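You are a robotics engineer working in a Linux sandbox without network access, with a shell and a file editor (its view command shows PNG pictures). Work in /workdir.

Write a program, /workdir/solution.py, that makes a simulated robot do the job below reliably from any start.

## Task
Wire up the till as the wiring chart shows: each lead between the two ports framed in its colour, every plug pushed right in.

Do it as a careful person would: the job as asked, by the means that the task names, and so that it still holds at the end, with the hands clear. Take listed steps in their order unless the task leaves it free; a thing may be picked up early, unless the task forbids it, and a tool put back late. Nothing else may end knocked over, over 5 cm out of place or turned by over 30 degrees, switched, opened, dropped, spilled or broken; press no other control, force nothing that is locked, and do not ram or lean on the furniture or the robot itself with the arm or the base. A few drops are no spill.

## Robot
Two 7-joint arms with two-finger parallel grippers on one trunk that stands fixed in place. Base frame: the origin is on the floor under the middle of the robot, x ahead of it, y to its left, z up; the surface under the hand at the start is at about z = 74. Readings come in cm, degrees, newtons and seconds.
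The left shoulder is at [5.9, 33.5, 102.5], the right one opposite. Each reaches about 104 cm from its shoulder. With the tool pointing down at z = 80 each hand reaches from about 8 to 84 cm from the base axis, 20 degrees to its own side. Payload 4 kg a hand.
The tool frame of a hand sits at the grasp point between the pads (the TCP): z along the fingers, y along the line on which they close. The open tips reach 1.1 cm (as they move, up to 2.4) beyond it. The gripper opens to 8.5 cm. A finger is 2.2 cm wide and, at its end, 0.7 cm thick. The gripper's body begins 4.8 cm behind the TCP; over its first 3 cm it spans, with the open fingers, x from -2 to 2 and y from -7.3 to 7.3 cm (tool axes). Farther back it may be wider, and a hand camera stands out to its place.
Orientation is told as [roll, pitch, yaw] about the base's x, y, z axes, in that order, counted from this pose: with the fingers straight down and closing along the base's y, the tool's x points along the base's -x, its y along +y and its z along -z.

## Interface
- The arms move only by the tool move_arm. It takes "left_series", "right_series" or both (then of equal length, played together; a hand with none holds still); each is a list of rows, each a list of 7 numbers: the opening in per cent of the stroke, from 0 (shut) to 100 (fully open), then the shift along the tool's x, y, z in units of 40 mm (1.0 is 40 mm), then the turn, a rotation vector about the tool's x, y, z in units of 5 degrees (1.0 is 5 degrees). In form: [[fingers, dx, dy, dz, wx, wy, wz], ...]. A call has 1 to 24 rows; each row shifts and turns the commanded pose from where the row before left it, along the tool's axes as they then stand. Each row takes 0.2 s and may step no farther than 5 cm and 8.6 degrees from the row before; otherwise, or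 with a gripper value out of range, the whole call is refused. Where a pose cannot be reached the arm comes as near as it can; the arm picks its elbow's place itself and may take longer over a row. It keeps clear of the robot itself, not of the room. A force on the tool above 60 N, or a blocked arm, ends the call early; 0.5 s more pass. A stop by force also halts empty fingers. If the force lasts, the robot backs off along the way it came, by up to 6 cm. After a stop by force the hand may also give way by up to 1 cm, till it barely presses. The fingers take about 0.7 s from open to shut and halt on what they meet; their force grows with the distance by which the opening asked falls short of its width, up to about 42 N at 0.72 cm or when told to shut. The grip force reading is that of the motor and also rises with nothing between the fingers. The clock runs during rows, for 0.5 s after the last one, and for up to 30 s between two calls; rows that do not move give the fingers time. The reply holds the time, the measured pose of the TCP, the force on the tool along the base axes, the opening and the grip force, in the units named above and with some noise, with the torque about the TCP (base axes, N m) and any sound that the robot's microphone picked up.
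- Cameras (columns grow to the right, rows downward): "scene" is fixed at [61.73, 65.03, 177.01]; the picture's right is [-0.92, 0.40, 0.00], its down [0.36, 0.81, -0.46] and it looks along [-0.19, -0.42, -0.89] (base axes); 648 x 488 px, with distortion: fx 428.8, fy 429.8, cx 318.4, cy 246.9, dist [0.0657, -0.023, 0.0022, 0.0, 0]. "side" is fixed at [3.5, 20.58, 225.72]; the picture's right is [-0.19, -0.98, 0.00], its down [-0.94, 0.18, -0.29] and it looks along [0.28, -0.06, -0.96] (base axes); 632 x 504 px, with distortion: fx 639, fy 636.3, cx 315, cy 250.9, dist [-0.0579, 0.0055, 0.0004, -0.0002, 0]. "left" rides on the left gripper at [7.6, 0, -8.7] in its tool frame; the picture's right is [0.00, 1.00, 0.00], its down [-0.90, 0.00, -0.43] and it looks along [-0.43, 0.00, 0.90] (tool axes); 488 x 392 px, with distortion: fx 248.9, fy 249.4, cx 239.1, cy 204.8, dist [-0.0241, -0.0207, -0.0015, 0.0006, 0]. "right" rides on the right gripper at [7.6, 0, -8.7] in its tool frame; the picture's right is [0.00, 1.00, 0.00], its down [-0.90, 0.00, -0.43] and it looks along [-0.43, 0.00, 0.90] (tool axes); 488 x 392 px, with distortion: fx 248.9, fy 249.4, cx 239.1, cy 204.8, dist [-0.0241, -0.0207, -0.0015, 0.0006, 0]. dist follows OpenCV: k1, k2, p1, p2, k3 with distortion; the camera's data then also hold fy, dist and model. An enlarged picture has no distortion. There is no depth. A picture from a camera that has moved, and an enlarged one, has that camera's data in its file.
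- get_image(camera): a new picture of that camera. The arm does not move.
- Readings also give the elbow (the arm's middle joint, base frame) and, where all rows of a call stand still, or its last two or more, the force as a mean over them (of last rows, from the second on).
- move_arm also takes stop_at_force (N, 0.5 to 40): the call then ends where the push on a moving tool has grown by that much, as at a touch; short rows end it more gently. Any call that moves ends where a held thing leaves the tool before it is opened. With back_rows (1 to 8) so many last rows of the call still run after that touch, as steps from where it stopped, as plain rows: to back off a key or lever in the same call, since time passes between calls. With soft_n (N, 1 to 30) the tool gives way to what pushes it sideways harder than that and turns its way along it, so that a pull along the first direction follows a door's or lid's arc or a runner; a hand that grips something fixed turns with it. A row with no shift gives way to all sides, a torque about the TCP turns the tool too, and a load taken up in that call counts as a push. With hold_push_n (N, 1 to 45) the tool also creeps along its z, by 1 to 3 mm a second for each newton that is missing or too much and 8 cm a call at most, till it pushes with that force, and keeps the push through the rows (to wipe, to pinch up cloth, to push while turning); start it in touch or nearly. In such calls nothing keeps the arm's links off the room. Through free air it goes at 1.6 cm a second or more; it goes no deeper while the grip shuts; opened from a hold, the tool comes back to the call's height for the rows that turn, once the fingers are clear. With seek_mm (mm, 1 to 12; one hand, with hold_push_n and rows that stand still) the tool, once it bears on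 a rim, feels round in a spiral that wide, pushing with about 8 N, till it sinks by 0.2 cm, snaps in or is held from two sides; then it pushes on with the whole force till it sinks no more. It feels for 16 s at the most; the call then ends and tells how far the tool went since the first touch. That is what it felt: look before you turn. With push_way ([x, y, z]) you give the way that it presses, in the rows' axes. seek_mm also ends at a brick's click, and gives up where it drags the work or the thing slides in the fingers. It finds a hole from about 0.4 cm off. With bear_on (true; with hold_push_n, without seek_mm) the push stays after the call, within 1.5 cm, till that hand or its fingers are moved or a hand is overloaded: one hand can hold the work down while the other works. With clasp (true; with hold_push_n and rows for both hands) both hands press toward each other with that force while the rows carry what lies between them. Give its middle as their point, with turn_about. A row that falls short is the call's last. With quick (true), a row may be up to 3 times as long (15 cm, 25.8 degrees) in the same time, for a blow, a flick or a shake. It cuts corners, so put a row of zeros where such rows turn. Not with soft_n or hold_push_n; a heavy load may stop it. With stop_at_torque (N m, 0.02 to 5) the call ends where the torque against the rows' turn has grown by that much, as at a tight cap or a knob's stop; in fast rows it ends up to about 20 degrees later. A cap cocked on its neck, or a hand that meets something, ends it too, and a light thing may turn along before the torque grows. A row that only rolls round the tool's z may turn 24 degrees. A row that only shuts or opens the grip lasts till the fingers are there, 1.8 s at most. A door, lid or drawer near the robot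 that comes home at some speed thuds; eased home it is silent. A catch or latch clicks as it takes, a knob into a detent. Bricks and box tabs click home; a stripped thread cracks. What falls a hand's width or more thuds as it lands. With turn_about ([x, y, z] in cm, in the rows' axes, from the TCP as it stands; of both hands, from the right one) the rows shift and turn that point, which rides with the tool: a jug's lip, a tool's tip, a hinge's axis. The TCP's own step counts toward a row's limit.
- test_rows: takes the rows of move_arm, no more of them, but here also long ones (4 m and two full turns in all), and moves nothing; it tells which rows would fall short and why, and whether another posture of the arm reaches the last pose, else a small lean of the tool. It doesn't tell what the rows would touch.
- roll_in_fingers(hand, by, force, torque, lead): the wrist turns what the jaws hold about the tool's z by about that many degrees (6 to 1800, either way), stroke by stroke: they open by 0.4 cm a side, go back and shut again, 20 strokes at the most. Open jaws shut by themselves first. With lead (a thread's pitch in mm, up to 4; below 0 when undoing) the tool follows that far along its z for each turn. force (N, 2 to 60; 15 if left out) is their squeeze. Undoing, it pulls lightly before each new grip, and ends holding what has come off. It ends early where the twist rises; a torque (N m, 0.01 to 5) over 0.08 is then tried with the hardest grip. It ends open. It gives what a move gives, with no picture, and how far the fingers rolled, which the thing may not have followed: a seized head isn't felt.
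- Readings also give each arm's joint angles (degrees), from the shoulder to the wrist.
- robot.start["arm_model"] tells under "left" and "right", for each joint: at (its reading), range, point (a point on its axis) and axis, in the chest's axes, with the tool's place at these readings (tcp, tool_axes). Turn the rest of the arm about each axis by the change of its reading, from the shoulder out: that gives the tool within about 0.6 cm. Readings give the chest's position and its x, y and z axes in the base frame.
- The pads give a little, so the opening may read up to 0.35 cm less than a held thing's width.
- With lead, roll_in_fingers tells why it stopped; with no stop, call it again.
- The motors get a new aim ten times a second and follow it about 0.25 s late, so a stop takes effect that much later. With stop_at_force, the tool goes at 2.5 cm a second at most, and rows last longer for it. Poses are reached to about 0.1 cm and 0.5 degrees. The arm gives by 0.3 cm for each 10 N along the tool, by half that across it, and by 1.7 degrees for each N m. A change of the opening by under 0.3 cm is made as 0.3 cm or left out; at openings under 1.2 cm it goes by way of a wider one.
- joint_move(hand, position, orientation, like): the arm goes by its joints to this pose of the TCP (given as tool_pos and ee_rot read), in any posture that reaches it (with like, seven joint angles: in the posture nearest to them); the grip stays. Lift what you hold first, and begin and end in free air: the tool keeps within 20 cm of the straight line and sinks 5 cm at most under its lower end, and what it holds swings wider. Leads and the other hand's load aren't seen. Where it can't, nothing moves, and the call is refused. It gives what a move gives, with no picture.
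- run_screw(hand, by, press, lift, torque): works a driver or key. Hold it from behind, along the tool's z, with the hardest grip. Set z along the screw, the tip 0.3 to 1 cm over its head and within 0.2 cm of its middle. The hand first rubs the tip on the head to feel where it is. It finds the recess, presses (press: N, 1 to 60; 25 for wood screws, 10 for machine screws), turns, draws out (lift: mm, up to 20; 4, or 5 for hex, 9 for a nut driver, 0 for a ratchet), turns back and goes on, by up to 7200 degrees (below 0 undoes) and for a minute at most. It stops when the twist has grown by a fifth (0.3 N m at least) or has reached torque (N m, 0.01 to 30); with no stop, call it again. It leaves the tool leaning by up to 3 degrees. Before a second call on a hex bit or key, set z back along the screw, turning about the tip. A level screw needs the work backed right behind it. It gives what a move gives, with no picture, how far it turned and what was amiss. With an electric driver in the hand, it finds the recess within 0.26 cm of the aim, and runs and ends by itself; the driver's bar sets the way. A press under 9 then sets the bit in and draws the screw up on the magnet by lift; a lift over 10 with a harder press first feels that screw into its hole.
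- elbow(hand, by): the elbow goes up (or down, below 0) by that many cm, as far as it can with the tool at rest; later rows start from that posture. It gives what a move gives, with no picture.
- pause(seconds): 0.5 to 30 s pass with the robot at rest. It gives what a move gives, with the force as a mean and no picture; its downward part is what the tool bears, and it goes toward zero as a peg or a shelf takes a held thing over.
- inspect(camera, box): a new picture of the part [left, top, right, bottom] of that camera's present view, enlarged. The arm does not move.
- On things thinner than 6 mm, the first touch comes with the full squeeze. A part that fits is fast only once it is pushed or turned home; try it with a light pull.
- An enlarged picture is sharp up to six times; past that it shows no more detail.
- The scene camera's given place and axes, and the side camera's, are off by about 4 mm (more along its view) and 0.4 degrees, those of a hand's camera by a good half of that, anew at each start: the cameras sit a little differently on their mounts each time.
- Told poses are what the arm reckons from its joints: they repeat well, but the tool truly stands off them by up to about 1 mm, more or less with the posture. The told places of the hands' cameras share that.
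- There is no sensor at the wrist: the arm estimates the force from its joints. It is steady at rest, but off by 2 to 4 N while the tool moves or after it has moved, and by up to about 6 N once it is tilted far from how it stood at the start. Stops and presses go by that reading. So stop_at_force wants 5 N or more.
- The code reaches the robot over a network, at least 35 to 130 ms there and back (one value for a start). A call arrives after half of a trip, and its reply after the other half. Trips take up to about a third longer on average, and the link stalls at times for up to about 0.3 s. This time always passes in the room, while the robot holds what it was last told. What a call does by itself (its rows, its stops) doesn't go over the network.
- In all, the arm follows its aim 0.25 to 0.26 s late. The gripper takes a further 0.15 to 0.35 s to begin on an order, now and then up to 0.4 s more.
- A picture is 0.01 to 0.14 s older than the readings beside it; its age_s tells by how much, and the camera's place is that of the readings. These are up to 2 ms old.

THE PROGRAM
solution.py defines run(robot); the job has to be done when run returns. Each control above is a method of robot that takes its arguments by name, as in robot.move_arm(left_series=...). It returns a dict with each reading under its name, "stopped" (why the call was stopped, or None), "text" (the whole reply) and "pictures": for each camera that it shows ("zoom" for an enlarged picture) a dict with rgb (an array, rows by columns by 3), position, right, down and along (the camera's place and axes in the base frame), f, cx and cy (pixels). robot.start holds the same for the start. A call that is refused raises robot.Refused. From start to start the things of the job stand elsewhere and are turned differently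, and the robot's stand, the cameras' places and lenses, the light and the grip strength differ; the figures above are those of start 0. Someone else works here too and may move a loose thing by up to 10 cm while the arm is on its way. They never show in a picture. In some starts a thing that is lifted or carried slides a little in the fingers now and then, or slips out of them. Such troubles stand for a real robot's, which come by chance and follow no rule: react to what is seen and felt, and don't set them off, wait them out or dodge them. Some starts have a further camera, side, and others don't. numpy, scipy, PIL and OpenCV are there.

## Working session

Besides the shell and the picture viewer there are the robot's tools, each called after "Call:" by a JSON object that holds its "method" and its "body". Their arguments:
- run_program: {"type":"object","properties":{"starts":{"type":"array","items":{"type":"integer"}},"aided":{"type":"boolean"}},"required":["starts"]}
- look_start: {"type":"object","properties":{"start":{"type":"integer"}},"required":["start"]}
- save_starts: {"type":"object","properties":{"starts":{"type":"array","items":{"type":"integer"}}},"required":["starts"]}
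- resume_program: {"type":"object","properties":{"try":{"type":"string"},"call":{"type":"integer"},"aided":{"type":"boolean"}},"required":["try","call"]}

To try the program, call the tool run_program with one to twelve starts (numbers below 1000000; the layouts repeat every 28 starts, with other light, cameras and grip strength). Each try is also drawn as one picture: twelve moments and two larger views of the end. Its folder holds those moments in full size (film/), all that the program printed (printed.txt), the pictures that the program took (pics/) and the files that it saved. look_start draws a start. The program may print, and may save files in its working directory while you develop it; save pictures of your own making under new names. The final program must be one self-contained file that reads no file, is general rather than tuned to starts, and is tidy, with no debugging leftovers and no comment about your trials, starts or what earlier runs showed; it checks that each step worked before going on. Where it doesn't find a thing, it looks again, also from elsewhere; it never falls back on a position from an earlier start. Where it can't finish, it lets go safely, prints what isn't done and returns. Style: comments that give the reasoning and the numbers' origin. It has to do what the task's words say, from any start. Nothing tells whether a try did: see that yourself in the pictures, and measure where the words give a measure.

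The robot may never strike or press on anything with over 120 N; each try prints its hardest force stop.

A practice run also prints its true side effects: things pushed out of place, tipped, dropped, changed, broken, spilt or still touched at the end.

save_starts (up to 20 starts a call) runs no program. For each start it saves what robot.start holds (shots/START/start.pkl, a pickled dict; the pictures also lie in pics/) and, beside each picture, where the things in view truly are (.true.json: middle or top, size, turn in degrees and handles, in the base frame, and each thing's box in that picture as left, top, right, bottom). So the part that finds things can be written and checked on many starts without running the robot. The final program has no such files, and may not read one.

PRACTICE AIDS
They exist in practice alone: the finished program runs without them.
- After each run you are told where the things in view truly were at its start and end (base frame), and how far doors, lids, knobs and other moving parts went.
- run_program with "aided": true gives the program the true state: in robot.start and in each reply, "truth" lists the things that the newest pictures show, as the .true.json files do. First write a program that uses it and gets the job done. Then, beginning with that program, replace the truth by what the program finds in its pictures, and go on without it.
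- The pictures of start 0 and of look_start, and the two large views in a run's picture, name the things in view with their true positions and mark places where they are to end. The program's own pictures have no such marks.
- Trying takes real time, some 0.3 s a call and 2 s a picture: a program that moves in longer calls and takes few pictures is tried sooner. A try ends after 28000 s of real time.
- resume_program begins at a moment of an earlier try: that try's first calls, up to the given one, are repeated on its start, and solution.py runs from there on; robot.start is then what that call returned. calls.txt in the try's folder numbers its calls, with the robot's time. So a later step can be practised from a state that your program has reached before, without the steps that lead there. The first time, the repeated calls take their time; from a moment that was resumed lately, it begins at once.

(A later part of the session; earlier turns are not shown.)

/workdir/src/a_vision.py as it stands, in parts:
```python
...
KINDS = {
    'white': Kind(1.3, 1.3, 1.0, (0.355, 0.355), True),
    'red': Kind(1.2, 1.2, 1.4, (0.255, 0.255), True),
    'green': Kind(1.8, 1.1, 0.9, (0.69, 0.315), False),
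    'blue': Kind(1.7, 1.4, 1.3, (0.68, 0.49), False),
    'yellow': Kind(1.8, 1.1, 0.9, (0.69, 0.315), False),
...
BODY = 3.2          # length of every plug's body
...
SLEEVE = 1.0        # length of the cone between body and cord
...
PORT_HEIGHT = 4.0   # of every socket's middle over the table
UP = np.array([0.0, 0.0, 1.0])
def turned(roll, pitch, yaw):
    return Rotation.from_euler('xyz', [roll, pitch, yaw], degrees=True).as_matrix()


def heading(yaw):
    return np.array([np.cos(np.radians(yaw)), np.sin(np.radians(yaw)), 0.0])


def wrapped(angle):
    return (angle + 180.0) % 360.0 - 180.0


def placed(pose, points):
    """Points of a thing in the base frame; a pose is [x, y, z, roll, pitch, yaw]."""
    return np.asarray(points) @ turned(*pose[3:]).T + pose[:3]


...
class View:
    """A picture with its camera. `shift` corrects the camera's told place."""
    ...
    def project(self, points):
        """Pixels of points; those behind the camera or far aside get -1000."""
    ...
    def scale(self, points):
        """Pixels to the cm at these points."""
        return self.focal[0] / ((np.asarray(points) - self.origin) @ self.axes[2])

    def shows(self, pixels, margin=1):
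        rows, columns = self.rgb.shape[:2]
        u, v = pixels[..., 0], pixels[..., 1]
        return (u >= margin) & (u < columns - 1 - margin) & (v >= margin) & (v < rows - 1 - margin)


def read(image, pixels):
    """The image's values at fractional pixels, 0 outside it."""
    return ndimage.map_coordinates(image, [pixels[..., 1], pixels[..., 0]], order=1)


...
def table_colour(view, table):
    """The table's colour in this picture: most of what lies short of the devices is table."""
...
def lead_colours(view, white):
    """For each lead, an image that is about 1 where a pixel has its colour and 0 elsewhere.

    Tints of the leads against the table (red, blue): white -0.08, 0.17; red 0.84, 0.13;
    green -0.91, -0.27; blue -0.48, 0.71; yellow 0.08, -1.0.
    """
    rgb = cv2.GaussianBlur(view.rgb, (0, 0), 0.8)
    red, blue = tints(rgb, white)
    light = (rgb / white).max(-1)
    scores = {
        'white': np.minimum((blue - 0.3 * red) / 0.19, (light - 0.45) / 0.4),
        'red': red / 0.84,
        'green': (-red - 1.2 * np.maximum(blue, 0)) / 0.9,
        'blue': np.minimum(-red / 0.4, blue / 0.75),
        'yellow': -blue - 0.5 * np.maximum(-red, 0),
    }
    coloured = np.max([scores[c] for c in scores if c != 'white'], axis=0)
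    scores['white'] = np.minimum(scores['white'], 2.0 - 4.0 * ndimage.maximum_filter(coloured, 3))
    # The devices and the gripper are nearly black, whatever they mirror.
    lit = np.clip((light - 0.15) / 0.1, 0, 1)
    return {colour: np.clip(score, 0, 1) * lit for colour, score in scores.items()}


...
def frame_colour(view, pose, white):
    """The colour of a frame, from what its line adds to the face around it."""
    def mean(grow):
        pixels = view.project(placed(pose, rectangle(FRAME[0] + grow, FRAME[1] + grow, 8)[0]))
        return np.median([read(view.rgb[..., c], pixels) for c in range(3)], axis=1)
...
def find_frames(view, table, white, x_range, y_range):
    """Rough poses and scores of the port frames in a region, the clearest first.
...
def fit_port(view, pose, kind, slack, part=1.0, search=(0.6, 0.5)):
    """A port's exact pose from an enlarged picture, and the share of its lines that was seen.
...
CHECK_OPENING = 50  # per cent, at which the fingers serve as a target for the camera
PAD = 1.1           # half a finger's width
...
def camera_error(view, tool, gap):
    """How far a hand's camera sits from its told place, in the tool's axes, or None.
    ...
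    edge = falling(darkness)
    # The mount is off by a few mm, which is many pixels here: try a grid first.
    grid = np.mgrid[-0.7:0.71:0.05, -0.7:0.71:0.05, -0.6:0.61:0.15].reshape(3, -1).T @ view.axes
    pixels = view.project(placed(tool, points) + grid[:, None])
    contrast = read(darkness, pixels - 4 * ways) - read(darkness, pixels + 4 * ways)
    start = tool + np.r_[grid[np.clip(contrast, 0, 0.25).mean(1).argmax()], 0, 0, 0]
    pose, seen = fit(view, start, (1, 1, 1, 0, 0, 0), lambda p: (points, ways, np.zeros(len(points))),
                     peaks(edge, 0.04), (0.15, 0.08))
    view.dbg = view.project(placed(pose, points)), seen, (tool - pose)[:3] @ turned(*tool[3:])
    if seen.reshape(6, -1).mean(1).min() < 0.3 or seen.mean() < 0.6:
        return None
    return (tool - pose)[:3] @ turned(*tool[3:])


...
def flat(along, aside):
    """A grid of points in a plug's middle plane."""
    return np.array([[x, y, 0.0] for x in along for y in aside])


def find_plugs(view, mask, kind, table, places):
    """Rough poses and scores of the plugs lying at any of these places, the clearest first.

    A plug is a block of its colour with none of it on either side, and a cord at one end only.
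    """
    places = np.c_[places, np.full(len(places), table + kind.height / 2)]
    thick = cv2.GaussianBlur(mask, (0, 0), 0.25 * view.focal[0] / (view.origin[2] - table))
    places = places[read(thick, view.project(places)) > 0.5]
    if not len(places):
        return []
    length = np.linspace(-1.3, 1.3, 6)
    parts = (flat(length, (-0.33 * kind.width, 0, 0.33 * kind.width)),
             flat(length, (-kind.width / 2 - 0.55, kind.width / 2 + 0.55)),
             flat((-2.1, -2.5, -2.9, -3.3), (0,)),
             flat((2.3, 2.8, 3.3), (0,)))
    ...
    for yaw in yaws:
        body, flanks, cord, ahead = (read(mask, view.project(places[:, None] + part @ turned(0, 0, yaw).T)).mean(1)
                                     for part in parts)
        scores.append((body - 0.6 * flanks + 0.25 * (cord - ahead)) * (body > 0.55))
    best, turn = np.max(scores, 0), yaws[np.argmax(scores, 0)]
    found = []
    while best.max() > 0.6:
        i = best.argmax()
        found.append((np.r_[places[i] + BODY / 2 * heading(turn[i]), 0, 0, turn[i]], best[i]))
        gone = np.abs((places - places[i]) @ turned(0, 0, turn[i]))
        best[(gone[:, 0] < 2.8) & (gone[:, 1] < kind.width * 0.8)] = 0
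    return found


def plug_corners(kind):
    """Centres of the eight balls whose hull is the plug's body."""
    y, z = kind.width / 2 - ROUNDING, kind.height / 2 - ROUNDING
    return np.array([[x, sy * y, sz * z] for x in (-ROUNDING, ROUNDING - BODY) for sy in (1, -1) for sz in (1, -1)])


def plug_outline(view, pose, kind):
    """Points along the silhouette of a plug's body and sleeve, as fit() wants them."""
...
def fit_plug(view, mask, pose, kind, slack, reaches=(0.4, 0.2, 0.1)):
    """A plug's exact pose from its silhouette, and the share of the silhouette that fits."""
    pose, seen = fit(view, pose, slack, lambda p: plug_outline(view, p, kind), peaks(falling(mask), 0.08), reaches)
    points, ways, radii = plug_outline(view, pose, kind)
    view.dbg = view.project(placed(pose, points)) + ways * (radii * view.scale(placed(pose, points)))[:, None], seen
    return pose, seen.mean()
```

View /workdir/view/a.png

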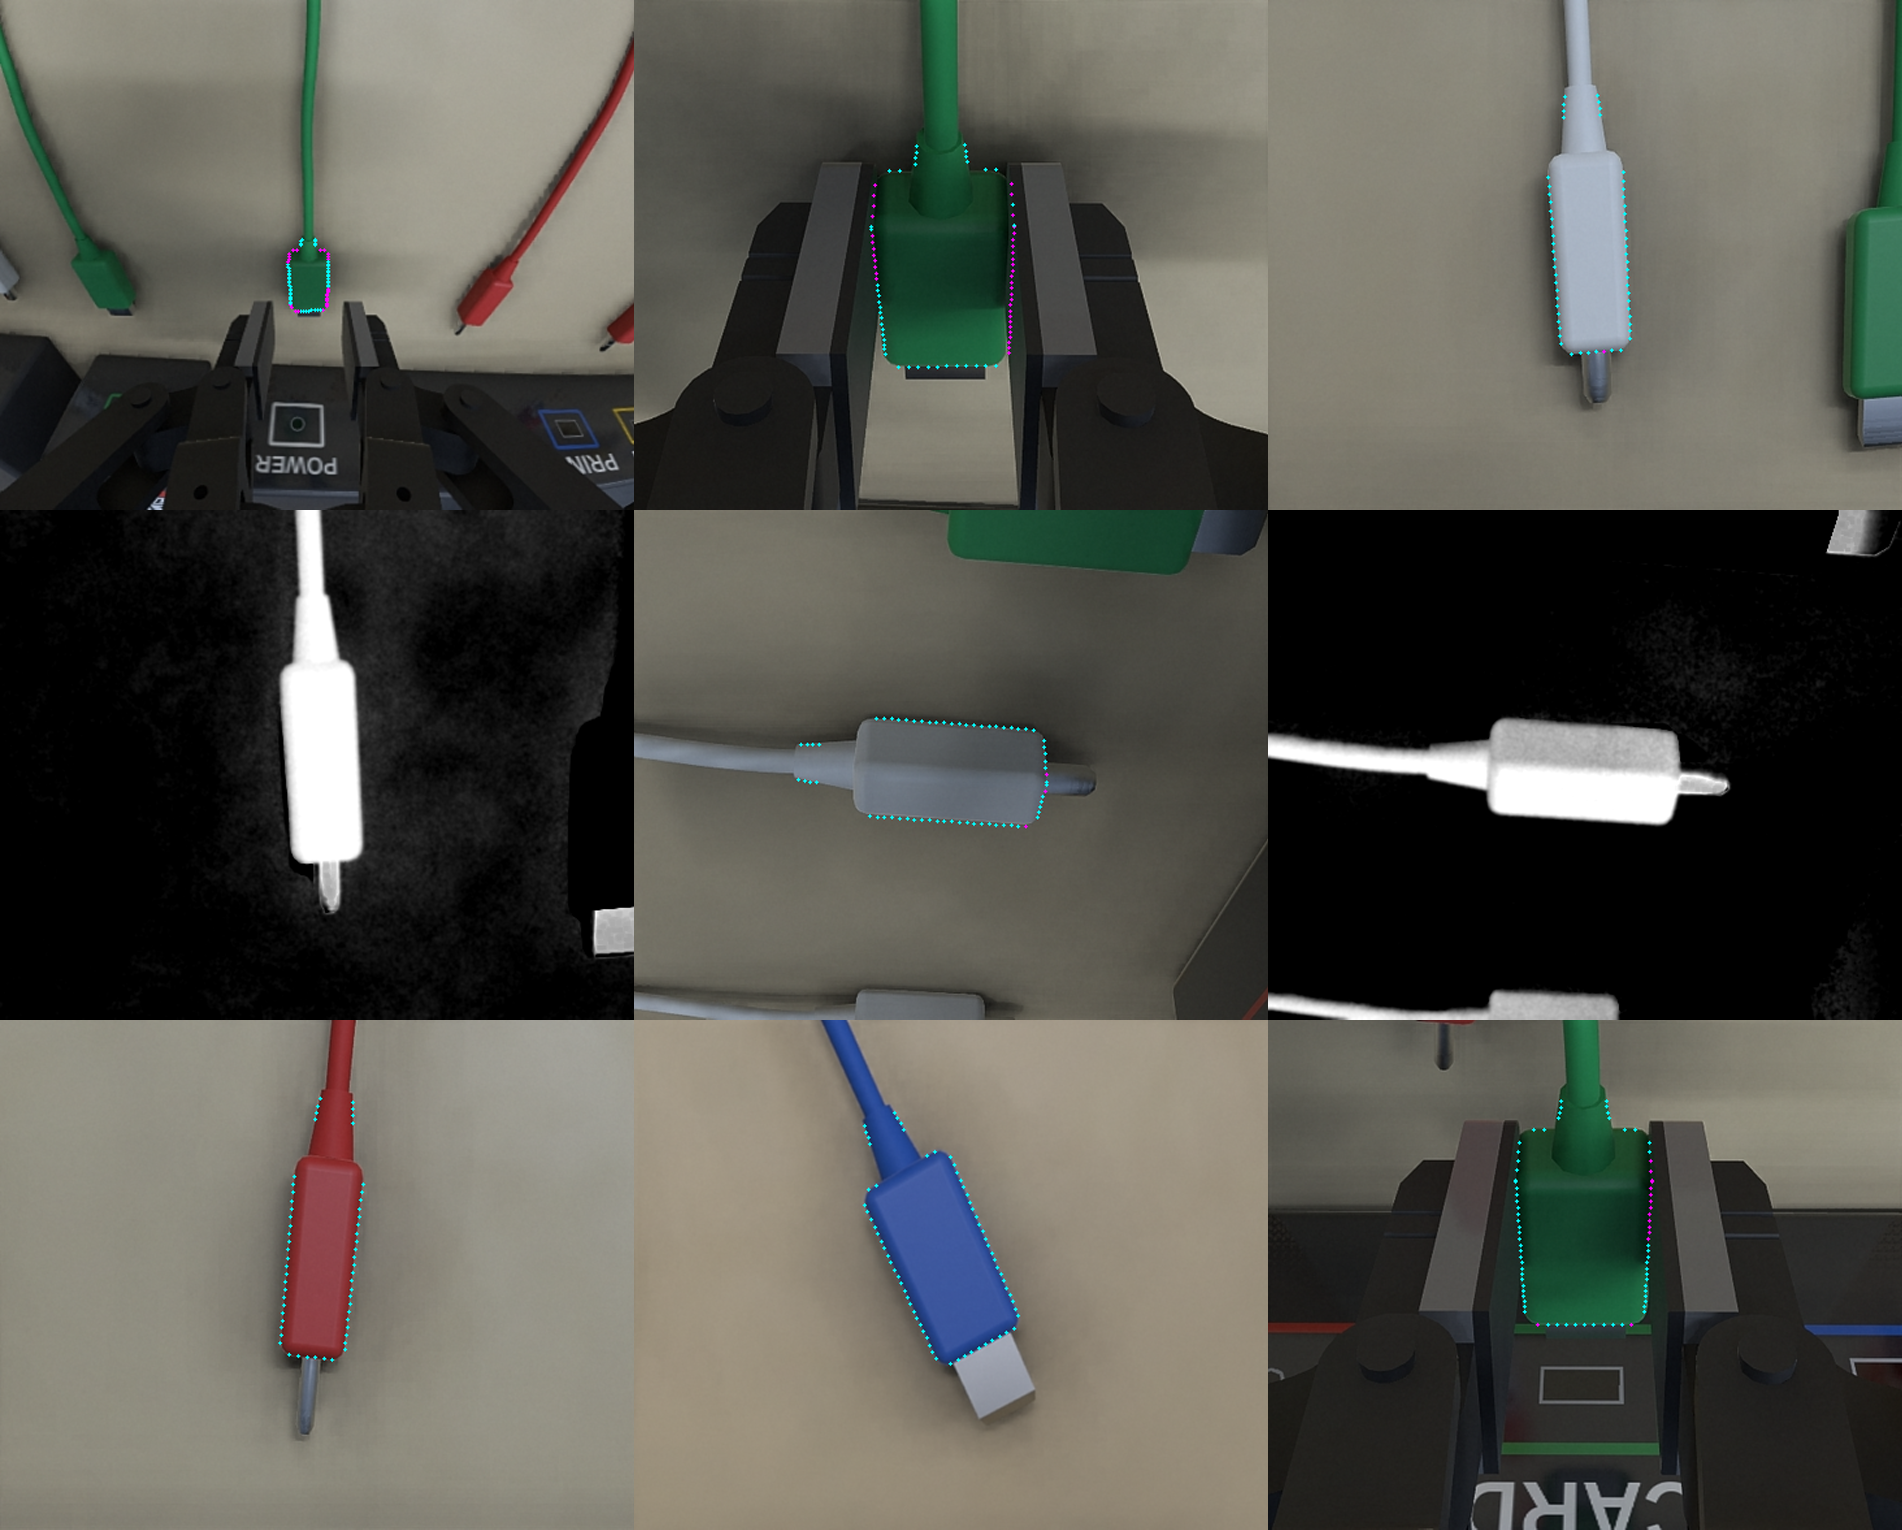

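```bash
cd /workdir; python - <<'E'
s=open('src/a_vision.py').read()
s=s.replace('''    # The devices and the gripper are nearly black, whatever they mirror.
    lit = np.clip((light - 0.15) / 0.1, 0, 1)
    return {colour: np.clip(score, 0, 1) * lit for colour, score in scores.items()}''','''    return {colour: np.clip(score, 0, 1) for colour, score in scores.items()}''')
s=s.replace('''def find_plugs(view, mask, kind, table, places):''','''def find_plugs(view, masks, colour, table, places):''')
s=s.replace('''    places = np.c_[places, np.full(len(places), table + kind.height / 2)]
''','''    kind, mask = KINDS[colour], masks[colour]
    places = np.c_[places, np.full(len(places), table + kind.height / 2)]
''')
s=s.replace('''        found.append((np.r_[places[i] + BODY / 2 * heading(turn[i]), 0, 0, turn[i]], best[i]))
        gone = np.abs((places - places[i]) @ turned(0, 0, turn[i]))
        best[(gone[:, 0] < 2.8) & (gone[:, 1] < kind.width * 0.8)] = 0
''','''        axes = turned(0, 0, turn[i])
        # Metal tips and the rims of blue things are tinted like the white lead, but darker.
        body, flanks = (read(view.rgb[..., 0], view.project(places[i] + part @ axes.T)) for part in parts[:2])
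        if colour != 'white' or np.percentile(body, 70) > 0.85 * np.median(flanks):
            found.append((np.r_[places[i] + BODY / 2 * axes[:, 0], 0, 0, turn[i]], best[i]))
        apart = np.abs((places - places[i]) @ axes)
        best[(apart[:, 0] < 4.0) & (apart[:, 1] < kind.width * 0.9)] = 0
''')
open('src/a_vision.py','w').write(s)
E
cat > src/b_hand.py <<'E'


# ---------------------------------------------------------------- the hands

FINGERS_DOWN = np.diag([-1.0, 1.0, -1.0])
STROKE = 8.55  # cm at an opening of 100 per cent
# Elbow up, wrist clear of its limits: the posture in which the whole table top is in reach.
HOME_JOINTS = [-10, 20, -10, 80, 5, 85, 150]


class Trouble(Exception):
    """A step didn't work; the caller looks again and tries anew."""


@dataclass
class Tool:
    """A pose of the TCP."""
    place: np.ndarray
    axes: np.ndarray

    @classmethod
    def at(cls, place, pitch, yaw):
        """Fingers down, leaning forward by -pitch, the hand's front facing along yaw."""
        return cls(np.array(place, float), turned(0, pitch, yaw) @ FINGERS_DOWN)

    def shifted(self, by):
        return Tool(self.place + by, self.axes)

    def pose(self):
        return np.r_[self.place, Rotation.from_matrix(self.axes).as_euler('xyz', degrees=True)]

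    def turn_to(self, other):
        """Rotation vector in degrees, in this tool's axes."""
        return Rotation.from_matrix(self.axes.T @ other.axes).as_rotvec(degrees=True)

    def row_to(self, other, opening):
        shift = (other.place - self.place) @ self.axes
        return [float(v) for v in (opening, *(shift / 4.0), *(self.turn_to(other) / 5.0))]


class Hand:
    """One arm with its gripper and camera."""

    def __init__(self, robot, name):
        self.robot, self.name = robot, name
        self.side = 1 if name == 'left' else -1
        self.opening = 100.0
        self.take(robot.start)
        # Rows add to the commanded pose, which under load isn't the measured one, so it is kept here.
        self.aim = self.tool
        self.lens = robot.start['pictures'][name]
        first = View(self.lens)
        self.mount = (first.origin - self.tool.place) @ self.tool.axes
        self.mount_axes = first.axes @ self.tool.axes
        self.mount_error = np.zeros(3)
        # The statement's figure, till the ports have given the height as this camera sees it.
        self.table = 74.0
        self.white = table_colour(first, self.table)

    def take(self, reply):
        self.tool = Tool(np.array(reply[self.name + '_tool_pos'], float),
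                         turned(*reply[self.name + '_ee_rot']) @ FINGERS_DOWN)
        self.force = np.array(reply[self.name + '_force'], float)
        self.gap = reply[self.name + '_finger_gap']
        self.joints = np.array(reply[self.name + '_joint angles'], float)
        self.heard = ' '.join(line for line in reply['text'].splitlines() if line.startswith('heard'))
        self.stopped = reply['stopped']

    def send(self, rows, **options):
        self.take(self.robot.move_arm(**{self.name + '_series': rows}, **options))

    def move(self, *targets, step=4.0, rest=0, loaded=False, **options):
        """Go through the targets in straight lines, `step` cm to a row, and `rest` rows more.

        Raises Trouble where the arm is stopped or, unless it is `loaded`, falls short.
        """
        rows, here = [], self.aim
        for target in targets:
            start, turn = here, here.turn_to(target)
            count = int(np.ceil(max(np.linalg.norm(target.place - start.place) / step,
                                    np.linalg.norm(turn) / min(8.0, 3.0 * step), 1e-3)))
            for share in np.arange(1, count + 1) / count:
                there = Tool(start.place + share * (target.place - start.place),
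                             start.axes @ Rotation.from_rotvec(share * turn, degrees=True).as_matrix())
                rows.append(here.row_to(there, self.opening))
                here = there
        rows += [here.row_to(here, self.opening)] * rest
        for first in range(0, len(rows), 24):
            self.send(rows[first:first + 24], **options)
            if self.stopped:
                self.aim = self.tool
                raise Trouble(f'the {self.name} arm stopped: {self.stopped}')
        self.aim = here
        if not loaded and (np.linalg.norm(self.tool.place - here.place) > 1.0
                           or np.linalg.norm(self.tool.turn_to(here)) > 3.0):
            self.aim = self.tool
            raise Trouble(f'the {self.name} arm fell short')

    def settle(self, target, within):
        """Make up for the joints' friction, which leaves the tool up to 0.1 cm off its aim."""
        for _ in range(4):
            miss, turn = target.place - self.tool.place, self.tool.turn_to(target)
            if np.linalg.norm(miss) < within and np.linalg.norm(turn) < 0.5:
                break
            axes = self.aim.axes @ Rotation.from_rotvec(0.7 * turn, degrees=True).as_matrix()
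            self.move(Tool(self.aim.place + 0.7 * miss, axes), rest=1)

    def open_to(self, gap):
        self.opening = float(np.clip(100 * gap / STROKE, 0, 100))
        self.send([self.aim.row_to(self.aim, self.opening)])

    def reaches(self, *targets):
        """Whether straight moves through the targets, from where the tool is, stay in reach."""
        poses = (self.aim,) + targets
        rows = [a.row_to(b, self.opening) for a, b in zip(poses, poses[1:])]
        try:
            return 'fall short' not in self.robot.test_rows(**{self.name + '_series': rows})['text']
        except self.robot.Refused:
            return False

    def swing(self, target, like):
        """Go by the joints, into the posture nearest to `like`; False if the robot won't."""
        angles = Rotation.from_matrix(target.axes @ FINGERS_DOWN).as_euler('xyz', degrees=True)
        try:
            self.take(self.robot.joint_move(hand=self.name, position=target.place.tolist(),
                                            orientation=angles.tolist(), like=list(like)))
        except self.robot.Refused:
            return False
        self.aim = self.tool
        return not self.stopped

    def view(self, picture):
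        """A View of this hand's picture, which also tells where the tool stood."""
        told = View(picture)
        axes = Rotation.from_matrix(told.axes.T @ self.mount_axes).as_matrix()
        view = View(picture, axes @ self.mount_error)
        view.tool = Tool(told.origin - axes @ self.mount, axes)
        return view

    def look(self):
        return self.view(self.robot.get_image(camera=self.name)['pictures'][self.name])

    def pixel_of(self, point):
        right, down, along = self.mount_axes @ self.tool.axes.T
        origin = self.tool.place + self.tool.axes @ (self.mount + self.mount_error)
        return View(dict(self.lens, position=origin, right=right, down=down, along=along)).project(point)

    def zoom(self, point, times):
        """An enlarged picture round a point."""
        size = np.array(self.lens['rgb'].shape[1::-1])
        half = size / (2 * times)
        middle = np.clip(self.pixel_of(point), half, size - half)
        box = [int(v) for v in (*(middle - half), *(middle + half))]
        return self.view(self.robot.inspect(camera=self.name, box=box)['pictures']['zoom'])
E
cat > src/c_job.py <<'E'


# ---------------------------------------------------------------- the job

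# Leaning forward, the hand's body and camera keep clear of the devices while the fingers
# still cover most of a plug's side.
PITCH = -12.0
TIP_REACH = 2.46   # of the finger tips beyond the TCP when nearly shut, felt on the table
GRIP_AT = 2.3      # from a plug's front to the middle of the pads
STAND_OFF = 3.5    # from here the socket shows between the fingers, just over the plug's tip
FINGER_ROW = 230   # below this row of a hand's picture the fingers get in the way
TRAVEL = 13.0      # height of the TCP over the table that clears every cord and seated plug


@dataclass(eq=False)
class Port:
    colour: str
    pose: np.ndarray
    seated: bool = False
    tries: int = 0


@dataclass(eq=False)
class Plug:
    colour: str
    pose: np.ndarray
    score: float
    blocked: float = 0.0


def tip_drop(pitch):
    """How far the lowest corner of the fingers is under the TCP."""
    return TIP_REACH * np.cos(np.radians(pitch)) + PAD * abs(np.sin(np.radians(pitch)))


def grip_pose(plug, kind, pitch, back=GRIP_AT):
    """The tool's pose for holding a level plug, the tips 0.12 cm short of its underside."""
    rise = tip_drop(pitch) + 0.12 - kind.height / 2
    lean = rise * np.tan(np.radians(pitch))
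    return Tool.at(plug[:3] + rise * UP + (lean - back) * heading(plug[5]), pitch, plug[5])


def carried(pose, before, after):
    """Where a thing gets to that rides with the tool."""
    turn = after.axes @ before.axes.T
    angles = Rotation.from_matrix(turn @ turned(*pose[3:])).as_euler('xyz', degrees=True)
    return np.r_[after.place + turn @ (pose[:3] - before.place), angles]


@dataclass
class Hold:
    """A plug in the fingers: its pose, and the tool's at the same moment."""
    colour: str
    plug: np.ndarray
    tool: Tool

    def plug_at(self, tool):
        return carried(self.plug, self.tool, tool)

    def tool_for(self, plug):
        turn = turned(*plug[3:]) @ turned(*self.plug[3:]).T
        return Tool(plug[:3] + turn @ (self.tool.place - self.plug[:3]), turn @ self.tool.axes)


def backed(pose, by, up=0.0):
    """The pose drawn back along its own heading, and raised."""
    return pose + np.r_[up * UP - by * heading(pose[5]), 0, 0, 0]


def finger_clutter(view, masks, colour, pose, back):
    """The share of the room that the fingers need which cords or other plugs take up.

    That room is a strip on each side of the plug, and the plug's own top.
    """
    kind = KINDS[colour]
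    others = np.max([masks[c] for c in masks if c != colour], axis=0)
    own = np.zeros(others.shape, np.uint8)
    corners = np.r_[plug_corners(kind), flat((-BODY - SLEEVE, kind.tip), (0,))]
    grown = corners[:, None] + 0.45 * np.r_[np.eye(3), -np.eye(3)]
    cv2.fillConvexPoly(own, cv2.convexHull(view.project(placed(pose, grown.reshape(-1, 3))).astype(np.int32)), 1)
    anything = np.maximum(others, masks[colour]) * (own == 0)
    along = np.arange(-back - 1.3, -back + 1.31, 0.1)
    aside = kind.width / 2 + np.arange(0.2, 1.31, 0.1)
    strips = [flat(along, side * aside) + (0.2 - kind.height / 2) * UP for side in (1, -1)]
    shares = [np.mean(read(anything, view.project(placed(pose, strip))) > 0.45) for strip in strips]
    # White is left out on top, as a plug's sheen can pass for it; a white cord shows in the strips.
    top = flat(along[along > -BODY], np.linspace(-0.3, 0.3, 5) * kind.width) + kind.height / 2 * UP
    over = np.max([masks[c] for c in masks if c not in (colour, 'white')], axis=0)
    return sum(shares) + np.mean(read(over, view.project(placed(pose, top))) > 0.5)


class Job:
    def __init__(self, robot):
        self.robot = robot
        self.hands = [Hand(robot, 'right'), Hand(robot, 'left')]
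        self.ports = []
        self.face = self.first_guess_of_faces()
        self.middle = 0.0

    # ------------------------------------------------------------ getting about

    def other(self, hand):
        return self.hands[1 - self.hands.index(hand)]

    def make_room(self, hand, y):
        """Keep the other hand 28 cm off: each is 15 cm wide, and the forearms splay."""
        other = self.other(hand)
        if (other.tool.place[1] - y) * other.side < 28:
            self.travel(other, self.lookout(other, y + other.side * 30))

    def path_to(self, hand, target):
        """Up, across and down, so that the fingers pass over everything."""
        high = hand.table + TRAVEL
        return [tool.shifted((high - tool.place[2]) * UP) for tool in (hand.aim, target) if tool.place[2] < high - 0.5
                and np.linalg.norm((target.place - hand.aim.place)[:2]) > 2.0] + [target]

    def travel(self, hand, target):
        """Bring an empty hand to a pose in free air, by way of its home posture if need be."""
        if not hand.reaches(*self.path_to(hand, target)):
            self.go_home(hand)
        hand.move(*self.path_to(hand, target), rest=1)

    def go_home(self, hand):
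        """The home pose is 30 cm over the table, higher than the till's screen."""
        home = Tool.at([45, hand.side * 24, hand.table + 32], 0, 0)
        if hand.tool.place[2] < home.place[2] - 6:
            try:
                hand.move(hand.aim.shifted((home.place[2] - 4 - hand.aim.place[2]) * UP))
            except Trouble:
                if hand.tool.place[2] < hand.table + 20:
                    raise
        if not hand.swing(home, HOME_JOINTS):
            hand.move(home)

    def lookout(self, hand, y=None, back=0.0):
        """A pose from which the camera looks down on the 30 cm of table before the devices."""
        camera = np.array([np.clip(self.face - 20 - back, 37, 50),
                           self.middle + hand.side * 23 if y is None else y, hand.table + 33])
        # The part of the picture that the fingers leave free is centred 10 degrees off the tool's z.
        pitch = 10.0 - np.degrees(np.arctan2(self.face - 13 - back - camera[0], 33))
        tool = Tool.at(camera, pitch, 0)
        return tool.shifted(-tool.axes @ hand.mount)

    # ------------------------------------------------------------ finding the ports

    def first_guess_of_faces(self):
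        """The x at which the light table gives way to the dark devices, straight before each camera."""
        edges = []
        for hand in self.hands:
            view = View(hand.lens)
            x, y = np.meshgrid(np.arange(40.0, 85.0, 0.5), view.origin[1] + np.arange(-8.0, 8.0))
            light = read(view.rgb[..., 0], view.project(np.stack([x, y, 0 * x + hand.table], -1)))
            dark = ndimage.maximum_filter1d(light, 5, axis=1) < 0.5 * hand.white[0]
            edges += [x[0, row.argmax()] - 1.0 for row in dark if row.any()]
        return float(np.median(edges)) if edges else 60.0

    def check_camera(self, hand):
        """Measure where the camera really sits, with bare table behind the finger tips."""
        hand.open_to(STROKE * CHECK_OPENING / 100)
        for y, pitch in ((22, 5), (28, 15), (16, 20), (34, 10)):
            self.travel(hand, Tool.at([max(self.face - 14, 38), hand.side * y, hand.table + 18], pitch, 0))
            view = hand.zoom(hand.tool.place + 1.3 * hand.tool.axes[:, 2], 3)
            error = camera_error(View.told(view), view.tool.pose(), hand.gap)
            note('camera', hand.name, error, view=view)
            if error is not None:
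                hand.mount_error = error
                return

    def port_lookout(self, hand, x, y):
        """A pose with the ports at (x, y) in the middle of the picture, 30 cm off."""
        return Tool.at([max(x - 9.5, 41), y, hand.table + 20.5], -15, 0)

    def read_port(self, hand, pose, colour=None):
        """Colour and exact pose of the port near `pose`, from an enlarged picture; None if there is none."""
        view = hand.zoom(pose[:3], 5)
        pose, share = fit_port(view, pose, None, (1, 1, 0.5, 0, 0, 10), search=(0.9, 0.6))
        found = frame_colour(view, pose, hand.white)
        note('port', found, pose, share, view=view)
        return (found, pose) if share > 0.75 and colour in (None, found) else None

    def scan_ports(self, hand, x, y, tried):
        """Add the ports that show from one place; returns their heights."""
        self.make_room(hand, y)
        self.travel(hand, self.port_lookout(hand, x, y))
        view = hand.look()
        heights = []
        for pose, _ in find_frames(view, hand.table, table_colour(view, hand.table), (x - 9, x + 7), (y - 26, y + 26)):
            if len(self.ports) == 2 * len(KINDS) or tried <= 0:
                break
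            # The keys and the top edges of the devices line up behind the ports, and score less.
            if any(abs(pose[1] - port.pose[1]) < 3.5 for port in self.ports):
                continue
            tried -= 1
            found = self.read_port(hand, pose)
            if found and sum(port.colour == found[0] for port in self.ports) < 2:
                self.ports.append(Port(*found))
                heights.append(found[1][2])
        return heights

    def find_ports(self):
        """Look along the row of devices, and again from other places till all ten ports are known."""
        heights = {hand.name: [] for hand in self.hands}
        for ahead, out in ((0, 24), (0, 10), (0, 38), (7, 24), (-7, 24)):
            for hand in self.hands:
                if len(self.ports) < 2 * len(KINDS):
                    try:
                        heights[hand.name] += self.scan_ports(hand, self.face + ahead, hand.side * out - 2, 8)
                    except Trouble as trouble:
                        note(trouble)
        for hand in self.hands:
            if heights[hand.name]:
                hand.table = float(np.median(heights[hand.name])) - PORT_HEIGHT
        if self.ports:
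            self.ports.sort(key=lambda port: port.pose[1])
            self.face = float(np.median([port.pose[0] for port in self.ports]))
            self.middle = (self.ports[0].pose[1] + self.ports[-1].pose[1]) / 2
        note('table', [hand.table for hand in self.hands], 'face', self.face, self.middle)

    # ------------------------------------------------------------ finding the plugs

    def face_at(self, y):
        """The x of the nearest device's face."""
        places = np.array([port.pose[:2] for port in self.ports])
        return places[np.abs(np.asarray(y)[..., None] - places[:, 1]).argmin(-1), 0]

    def plugs_in(self, hand, view, places, colours):
        """The loose plugs that a picture shows at these places."""
        masks = lead_colours(view, table_colour(view, hand.table))
        places = places[places[:, 0] < self.face_at(places[:, 1]) - 0.5]
        pixels = view.project(np.c_[places, np.full(len(places), hand.table + 0.6)])
        keep = view.shows(pixels, 8)
        if view.dist is not None:
            keep &= pixels[:, 1] < FINGER_ROW
        plugs = []
        for colour in colours:
            loose = keep.copy()
            for port in self.ports:
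                if port.seated and port.colour == colour:
                    body = backed(port.pose, BODY / 2)[:3]
                    loose &= np.linalg.norm(pixels - view.project(body), axis=1) > 2.2 * view.scale(body)
            for pose, score in find_plugs(view, masks, colour, hand.table, places[loose])[:3]:
                plugs.append(Plug(colour, pose, score, finger_clutter(view, masks, colour, pose, GRIP_AT)))
        return plugs, masks

    def survey(self):
        """Find the loose plugs, looking from more places while some are missing."""
        wanted = {colour: sum(port.colour == colour and not port.seated for port in self.ports) for colour in KINDS}
        places = np.mgrid[self.face - 35:self.face + 3:0.15, self.middle - 58:self.middle + 58:0.15].reshape(2, -1).T
        plugs = []
        for out, back in ((23, 0), (40, 0), (8, 0), (23, 10)):
            for hand in self.hands:
                y = self.middle + hand.side * out
                try:
                    self.make_room(hand, y)
                    self.travel(hand, self.lookout(hand, y, back))
                except Trouble as trouble:
                    note(trouble)
                    continue
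                view = hand.look()
                plugs += self.plugs_in(hand, view, places, [c for c in wanted if wanted[c]])[0]
            found = []
            for plug in sorted(plugs, key=lambda plug: -plug.score):
                alike = [p for p in found if p.colour == plug.colour]
                middle = backed(plug.pose, BODY / 2)[:2]
                if len(alike) < wanted[plug.colour] and all(
                        np.linalg.norm(backed(p.pose, BODY / 2)[:2] - middle) > 2.0 for p in alike):
                    found.append(plug)
            if len(found) == sum(wanted.values()):
                break
        note('survey', ' '.join('%s(%.0f,%.0f,%.0f|%.1f|%.2f)' % (p.colour[0], *p.pose[[0, 1, 5]], p.score, p.blocked)
                                for p in sorted(found, key=lambda p: p.pose[1])))
        return found

    def choose(self, plugs):
        """The plug to take next and its port, or None.

        A seated plug's cord hangs over the table before its port, so plugs that lie there go
        first, and ports with a plug before them go last.
        """
        free = [port for port in self.ports if not port.seated]

        def before(port, plug):
            ahead, aside, _ = (backed(plug.pose, BODY / 2)[:3] - port.pose[:3]) @ turned(*port.pose[3:])
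            return np.clip((6 - abs(aside)) / 3, 0, 1) * np.clip((24 + ahead) / 14, 0, 1)

        choices = []
        for colour in KINDS:
            own = sorted((plug for plug in plugs if plug.colour == colour), key=lambda plug: plug.pose[1])
            ports = [port for port in free if port.colour == colour]
            if len(own) == 1:
                ports.sort(key=lambda port: abs(port.pose[1] - own[0].pose[1]))
            # Right to right and left to left, so that the lead gets no loop.
            for plug, port in zip(own, ports):
                if port.tries < 5:
                    cost = (10 * plug.blocked + 3 * port.tries
                            + sum(before(port, p) for p in plugs if p is not plug)
                            - 0.5 * max([before(p, plug) for p in free if p is not port], default=0))
                    choices.append((cost, plug, port))
        return min(choices, key=lambda choice: choice[0])[1:] if choices else None

    # ------------------------------------------------------------ taking a plug

    def plan(self, plug, port):
        """A hand and a lean with which both the plug and its port are in reach."""
        kind = KINDS[plug.colour]
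        hands = self.hands if plug.pose[1] + port.pose[1] < 0 else self.hands[::-1]
        for hand in hands:
            self.make_room(hand, max(plug.pose[1] * -hand.side, port.pose[1] * -hand.side) * -hand.side)
            for pitch in (PITCH, -4.0, -20.0):
                grip, seat = grip_pose(plug.pose, kind, pitch), grip_pose(port.pose, kind, pitch)
                over, ready = grip.shifted(6 * UP), seat.shifted(-STAND_OFF * heading(port.pose[5]))
                if hand.reaches(*self.path_to(hand, over), grip, over, ready.shifted(3 * UP), ready,
                                seat.shifted(heading(port.pose[5]))):
                    return hand, pitch
        raise Trouble(f'no hand reaches both the {plug.colour} plug and its port')

    def close_look(self, hand, plug, pitch):
        """Hover over a plug, find its exact pose, and the place along it where the fingers have most room."""
        kind, pose = KINDS[plug.colour], plug.pose
        for _ in range(3):
            self.travel(hand, grip_pose(pose, kind, pitch).shifted(7 * UP))
            view = hand.zoom(backed(pose, BODY)[:3], 1.8)
            near = pose[:2] - BODY / 2 * heading(pose[5])[:2] + np.mgrid[-3:3:0.1, -3:3:0.1].reshape(2, -1).T
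            plugs, masks = self.plugs_in(hand, view, near, [plug.colour])
            if not plugs:
                raise Trouble(f'the {plug.colour} plug is not where it was')
            found, share = fit_plug(view, masks[plug.colour], plugs[0].pose, kind, (1, 1, 0, 0, 0, 10))
            agrees = np.linalg.norm(found[:2] - pose[:2]) < 1.5 and abs(wrapped(found[5] - pose[5])) < 15
            pose = found
            if agrees:
                break
        clutter, back = min((finger_clutter(view, masks, plug.colour, pose, back) + 0.01 * abs(back - GRIP_AT), back)
                            for back in (1.7, 2.0, GRIP_AT, 2.6))
        note('close', plug.colour, pose, share, 'clutter %.2f' % clutter, back, view=view)
        return pose, back, clutter

    def see_held(self, hand, colour, pose, slack, times=3):
        """The pose of the plug in the fingers, from a picture that also shows what lies ahead of it."""
        view = hand.zoom(placed(pose, [0.0, 0.0, 0.5]), times)
        pose, share = fit_plug(view, lead_colours(view, hand.white)[colour], carried(pose, hand.tool, view.tool),
                               KINDS[colour], slack)
        return view, pose, share

    def grasp(self, hand, colour, pose, pitch, back):
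        """Take the plug from above, and note where it sits in the fingers."""
        kind = KINDS[colour]
        grip = grip_pose(pose, kind, pitch, back)
        hand.move(grip.shifted(2 * UP))
        hand.move(grip, step=0.7, rest=1)
        hand.settle(grip, 0.1)
        force = hand.force
        hand.open_to(0)
        # The pads square the plug up and centre it.
        axes = hand.tool.axes
        yaw = np.degrees(np.arctan2(-axes[0, 1], axes[1, 1]))
        centred = np.r_[pose[:3] - ((pose[:3] - hand.tool.place) @ axes[:, 1]) * axes[:, 1], 0, 0, yaw]
        view, seen, share = self.see_held(hand, colour, centred, (0.5, 0.5, 0, 0, 0, 0.3))
        note('grasp', colour, 'gap', hand.gap, force, hand.force, seen - centred, share, view=view)
        if abs(hand.gap - kind.width) > 0.15:
            raise Trouble(f'the fingers did not close on the {colour} plug alone')
        return Hold(colour, seen, view.tool)

    def let_go(self, hand, gap):
        """Take the load off the arm, open and rise straight up."""
        hand.move(hand.tool, step=0.5, rest=1, loaded=True)
        hand.open_to(gap)
        hand.move(hand.aim.shifted(6 * UP), step=1.5)

    # ------------------------------------------------------------ plugging in

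    def line_up(self, hand, hold, port):
        """From the stand-off, check the plug in the fingers and measure the port beyond it."""
        kind = KINDS[hold.colour]
        expected = hold.plug_at(hand.tool)
        view, seen, share = self.see_held(hand, hold.colour, expected, (0.5, 0.5, 0, 0, 5, 0.3))
        slip = seen - hold.plug_at(view.tool)
        note('held', hand.gap, slip, share, view=view)
        prior = port.pose.copy()
        prior[2] = hand.table + PORT_HEIGHT
        pose, share = fit_port(view, prior, kind, (1, 1, 0, 0, 0, 3), part=0.55, search=(1.0, 0.6))
        free = fit_port(view, pose, kind, (1, 1, 1, 0, 0, 3), part=0.55)[0]
        note('gap port', pose - prior, share, 'zfree %.3f' % (free[2] - pose[2]), view=view)
        if share < 0.55:
            raise Trouble(f'the {port.colour} port is not where it was')
        port.pose = pose

    def push(self, hand, hold, port, lift):
        """Push the plug at the port in small steps; True if it snapped in."""
        kind, way = KINDS[hold.colour], heading(port.pose[5])
        start = hold.tool_for(backed(port.pose, kind.tip + 0.3, lift))
        hand.move(start, step=0.8, rest=1)
        hand.settle(start, 0.04)
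        note('start miss', (hand.tool.place - start.place) @ turned(*port.pose[3:]), hand.tool.turn_to(start))
        rest, advance, log = hand.force, 0.6, []
        while True:
            hand.move(hand.aim.shifted(advance * way), step=0.2, loaded=True)
            force = (rest - hand.force) @ way
            depth = (hold.plug_at(hand.tool)[:3] - port.pose[:3]) @ way
            log.append('%.2f/%.0f' % (depth, force))
            if 'snap' in hand.heard or force > 45 or depth > 4.5 or (force > 14 and depth < -0.55 * kind.tip):
                break
            advance = 0.3
        note('push', lift, ' '.join(log), hand.heard, hand.force - rest, hand.gap)
        return 'snap' in hand.heard

    def plug_in(self, hand, hold, port):
        ready = hold.tool_for(backed(port.pose, STAND_OFF))
        hand.move(hand.aim.shifted(6 * UP), ready.shifted(3 * UP), ready, step=2.0, rest=1)
        for lift in (0.0, 0.1, -0.1, 0.2, -0.2):
            self.line_up(hand, hold, port)
            if self.push(hand, hold, port, lift):
                return True
            hand.move(hold.tool_for(backed(port.pose, STAND_OFF)), step=0.8, rest=1)
        return False

    def seating(self, hand, port):
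        """How far the plug's body stands off the port's face, or None where no plug is there."""
        kind = KINDS[port.colour]
        view = hand.zoom(backed(port.pose, 1.0)[:3], 3)
        pose, share = fit_port(view, port.pose, None, (1, 1, 0, 0, 0, 3))
        note('seat port', pose - port.pose, share, view=view)
        if share > 0.4:
            port.pose = pose
        plug, share = fit_plug(view, lead_colours(view, hand.white)[port.colour], port.pose, kind, (1, 1, 0, 0, 0, 3))
        note('seat plug', plug - port.pose, share, view=view)
        return (port.pose - plug)[:3] @ heading(port.pose[5]) if share > 0.4 else None

    def connect(self, plug, port):
        kind = KINDS[plug.colour]
        hand, pitch = self.plan(plug, port)
        note('==', plug.colour, hand.name, pitch, plug.pose, port.pose)
        hand.open_to(kind.width + 0.9)
        pose, back, clutter = self.close_look(hand, plug, pitch)
        try:
            hold = self.grasp(hand, plug.colour, pose, pitch, back)
            if not self.plug_in(hand, hold, port):
                spot = backed(port.pose, 12, kind.height / 2 + 0.1 - PORT_HEIGHT)
                hand.move(hold.tool_for(backed(port.pose, 12)), hold.tool_for(spot), step=1.0, loaded=True)
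                raise Trouble(f'the {plug.colour} plug did not go in')
        finally:
            self.let_go(hand, kind.width + 0.9)
        self.seating(hand, port)
        port.seated = True

    def run(self):
        for hand in self.hands:
            self.go_home(hand)
        for hand in self.hands:
            self.check_camera(hand)
        self.find_ports()
        for _ in range(16):
            if all(port.seated for port in self.ports):
                break
            choice = self.choose(self.survey())
            if choice is None:
                break
            choice[1].tries += 1
            try:
                self.connect(*choice)
            except Trouble as trouble:
                note('TROUBLE', trouble)
        for hand in self.hands:
            self.travel(hand, self.lookout(hand))
            hand.look()
        print('seated', sum(port.seated for port in self.ports), 'tries', sum(port.tries for port in self.ports))


def run(robot):
    Job(robot).run()
E
python - <<'E'
s=open('/workdir/src/c_job.py').read()
s=s.replace("            error = camera_error(View.told(view), view.tool.pose(), hand.gap)","            error = camera_error(view, view.tool.pose(), hand.gap)")
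open('/workdir/src/c_job.py','w').write(s)
s=open('/workdir/src/a_vision.py').read()
s=s.replace("    view.dbg = view.project(placed(pose, points)), seen, (tool - pose)[:3] @ turned(*tool[3:])\n","")
s=s.replace('''    points, ways, radii = plug_outline(view, pose, kind)
    view.dbg = view.project(placed(pose, points)) + ways * (radii * view.scale(placed(pose, points)))[:, None], seen
''','')
open('/workdir/src/a_vision.py','w').write(s)
E
cat > src/z_dev.py <<'E'


# ---- development only
_log = open('log.txt', 'w'); _n = [0]; _calls = [0]
np.set_printoptions(precision=2, suppress=True, linewidth=200)
_fit = fit
def fit(view, pose, slack, outline, locate, reaches):
    last = []
    def spy(p):
        last[:] = outline(p); return last
    pose, seen = _fit(view, pose, slack, spy, locate, reaches)
    P = placed(pose, last[0])
    view.dbg = view.project(P) + last[1] * (last[2] * view.scale(P))[:, None], seen
    return pose, seen
def note(*a, view=None):
    tag = ''
    if view is not None:
        _n[0] += 1; tag = ' #%d' % _n[0]
        im = np.clip(view.rgb, 0, 255).astype(np.uint8).copy()
        for p, ok in zip(*getattr(view, 'dbg', ((), ()))):
            cv2.circle(im, (int(round(p[0])), int(round(p[1]))), 1, (0, 255, 255) if ok else (255, 0, 255), -1)
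        cv2.imwrite('n%03d.jpg' % _n[0], im[..., ::-1])
    print('[%d]' % _calls[0], *['%.2f' % x if isinstance(x, (float, np.floating)) else x for x in a], tag, file=_log, flush=True)
_run = run
class _Spy:
    def __init__(s, r): s._r = r
    def __getattr__(s, k):
        v = getattr(s._r, k)
        if k in ('start', 'Refused'): return v
        def f(**kw):
            _calls[0] += 1
            r = v(**kw)
            t = r.get('text', '')
            if 'heard' in t or r.get('stopped'): note('   ~', k, r.get('stopped'), [l for l in t.splitlines() if l.startswith('heard')])
            return r
        return f
def run(robot):
    try:
        _run(_Spy(robot))
    except Exception:
        import traceback; note(traceback.format_exc()); raise
E
cat > build.sh <<'E'
cd /workdir; cat src/a_vision.py src/b_hand.py src/c_job.py src/z_dev.py > solution.py; python -m py_compile solution.py && python -m pyflakes solution.py 2>/dev/null; wc -l solution.py
E
sh build.sh
```

```text
1096 solution.py
```

Call:
{"method": "run_program", "body": {"starts": [0,15]}}

```text
start 0: the program ran to its end; ended at 358 s after 405 calls; force stops 0; side effects: none; picture: runs/011_start0/film.png
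truly, at the start (base frame, cm): yellow lead middle [30.1, 14.5, 74.3]; yellow plug middle [43.2, 10.6, 74.5], turned -87.0 degrees; yellow plug middle [42.3, 20.5, 74.5], turned -85.0 degrees; blue lead middle [29.5, 27.2, 74.3]; blue plug middle [43.2, 28.5, 74.7], turned -63.0 degrees; blue plug middle [38.7, 37.4, 74.7], turned -63.0 degrees; green lead middle [36.4, -16.9, 74.3]; green plug middle [48.6, -11.0, 74.5], turned -86.0 degrees; green plug middle [49.3, -20.9, 74.5], turned -86.0 degrees; red lead middle [37.0, 4.2, 74.3]; red plug middle [50.4, 7.9, 74.6], turned -96.0 degrees; red plug middle [49.3, -2.1, 74.6], turned -96.0 degrees; white lead middle [36.3, -32.5, 74.3]; white plug middle [48.6, -26.7, 74.6], turned -86.0 degrees; white plug middle [49.3, -36.6, 74.6], turned -86.0 degrees; card terminal middle [63.0, -20.5, 77.6], turned -90.0 degrees
truly, at the end (base frame, cm): yellow lead middle [43.9, 23.9, 76.0]; yellow plug middle [54.8, 11.0, 78.0], turned -90.0 degrees; yellow plug middle [54.9, 36.9, 78.0], turned -89.0 degrees; blue lead middle [42.8, 13.8, 75.9]; blue plug middle [55.1, 5.5, 78.0], turned -90.0 degrees; blue plug middle [55.1, 22.3, 78.0], turned -90.0 degrees; green lead middle [43.7, -12.7, 76.0]; green plug middle [54.9, 0.0, 78.0], turned -90.0 degrees; green plug middle [54.9, -20.5, 78.0], turned -90.0 degrees; red lead middle [43.8, -16.8, 76.1]; red plug middle [55.2, -5.6, 78.0], turned -90.0 degrees; red plug middle [55.1, -30.3, 78.0], turned -91.0 degrees; white lead middle [44.6, -25.4, 75.9]; white plug middle [54.9, -11.1, 77.9], turned -89.0 degrees; white plug middle [54.9, -40.0, 78.0], turned -93.0 degrees; receipt printer middle [63.1, 22.3, 79.9], turned -90.0 degrees
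seated 10 tries 11

start 15: the program ran to its end; ended at 365 s after 400 calls; force stops 0; side effects: none; picture: runs/011_start15/film.png
truly, at the start (base frame, cm): yellow lead middle [41.2, 26.6, 74.3]; yellow plug middle [53.7, 21.3, 74.5], turned -91.0 degrees; yellow plug middle [53.9, 31.3, 74.5], turned -91.0 degrees; blue lead middle [37.2, 39.5, 74.3]; blue plug middle [50.8, 37.6, 74.7], turned -77.0 degrees; blue plug middle [48.5, 47.3, 74.7], turned -77.0 degrees; green lead middle [32.0, -6.5, 74.2]; green plug middle [45.1, -3.2, 74.5], turned -98.0 degrees; green plug middle [43.8, -13.1, 74.5], turned -98.0 degrees; red lead middle [42.7, 5.0, 74.3]; red plug middle [54.0, 13.0, 74.6], turned -76.0 degrees; red plug middle [56.5, 3.3, 74.6], turned -76.0 degrees; white lead middle [36.1, -31.5, 74.3]; white plug middle [48.0, -24.9, 74.6], turned -82.0 degrees; white plug middle [49.3, -34.8, 74.6], turned -82.0 degrees; receipt printer middle [68.0, 28.5, 79.9], turned -90.0 degrees
truly, at the end (base frame, cm): yellow lead middle [49.1, 28.3, 75.7]; yellow plug middle [59.9, 16.0, 77.9], turned -90.0 degrees; yellow plug middle [59.8, 41.9, 78.0], turned -91.0 degrees; blue lead middle [51.0, 18.6, 76.4]; blue plug middle [60.1, 10.5, 78.0], turned -91.0 degrees; blue plug middle [60.1, 28.5, 78.0], turned -89.0 degrees; green lead middle [48.3, -6.1, 75.9]; green plug middle [59.9, 5.0, 78.0], turned -89.0 degrees; green plug middle [59.9, -15.5, 78.0], turned -90.0 degrees; red lead middle [48.8, -13.0, 76.1]; red plug middle [60.2, -0.5, 78.0], turned -90.0 degrees; red plug middle [60.2, -25.7, 78.0], turned -90.0 degrees; white lead middle [49.4, -19.9, 76.0]; white plug middle [60.0, -6.0, 78.0], turned -89.0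 degrees; white plug middle [59.6, -35.4, 78.0], turned -104.0 degrees; receipt printer middle [68.1, 28.5, 79.9], turned -90.0 degrees
seated 10 tries 10
```

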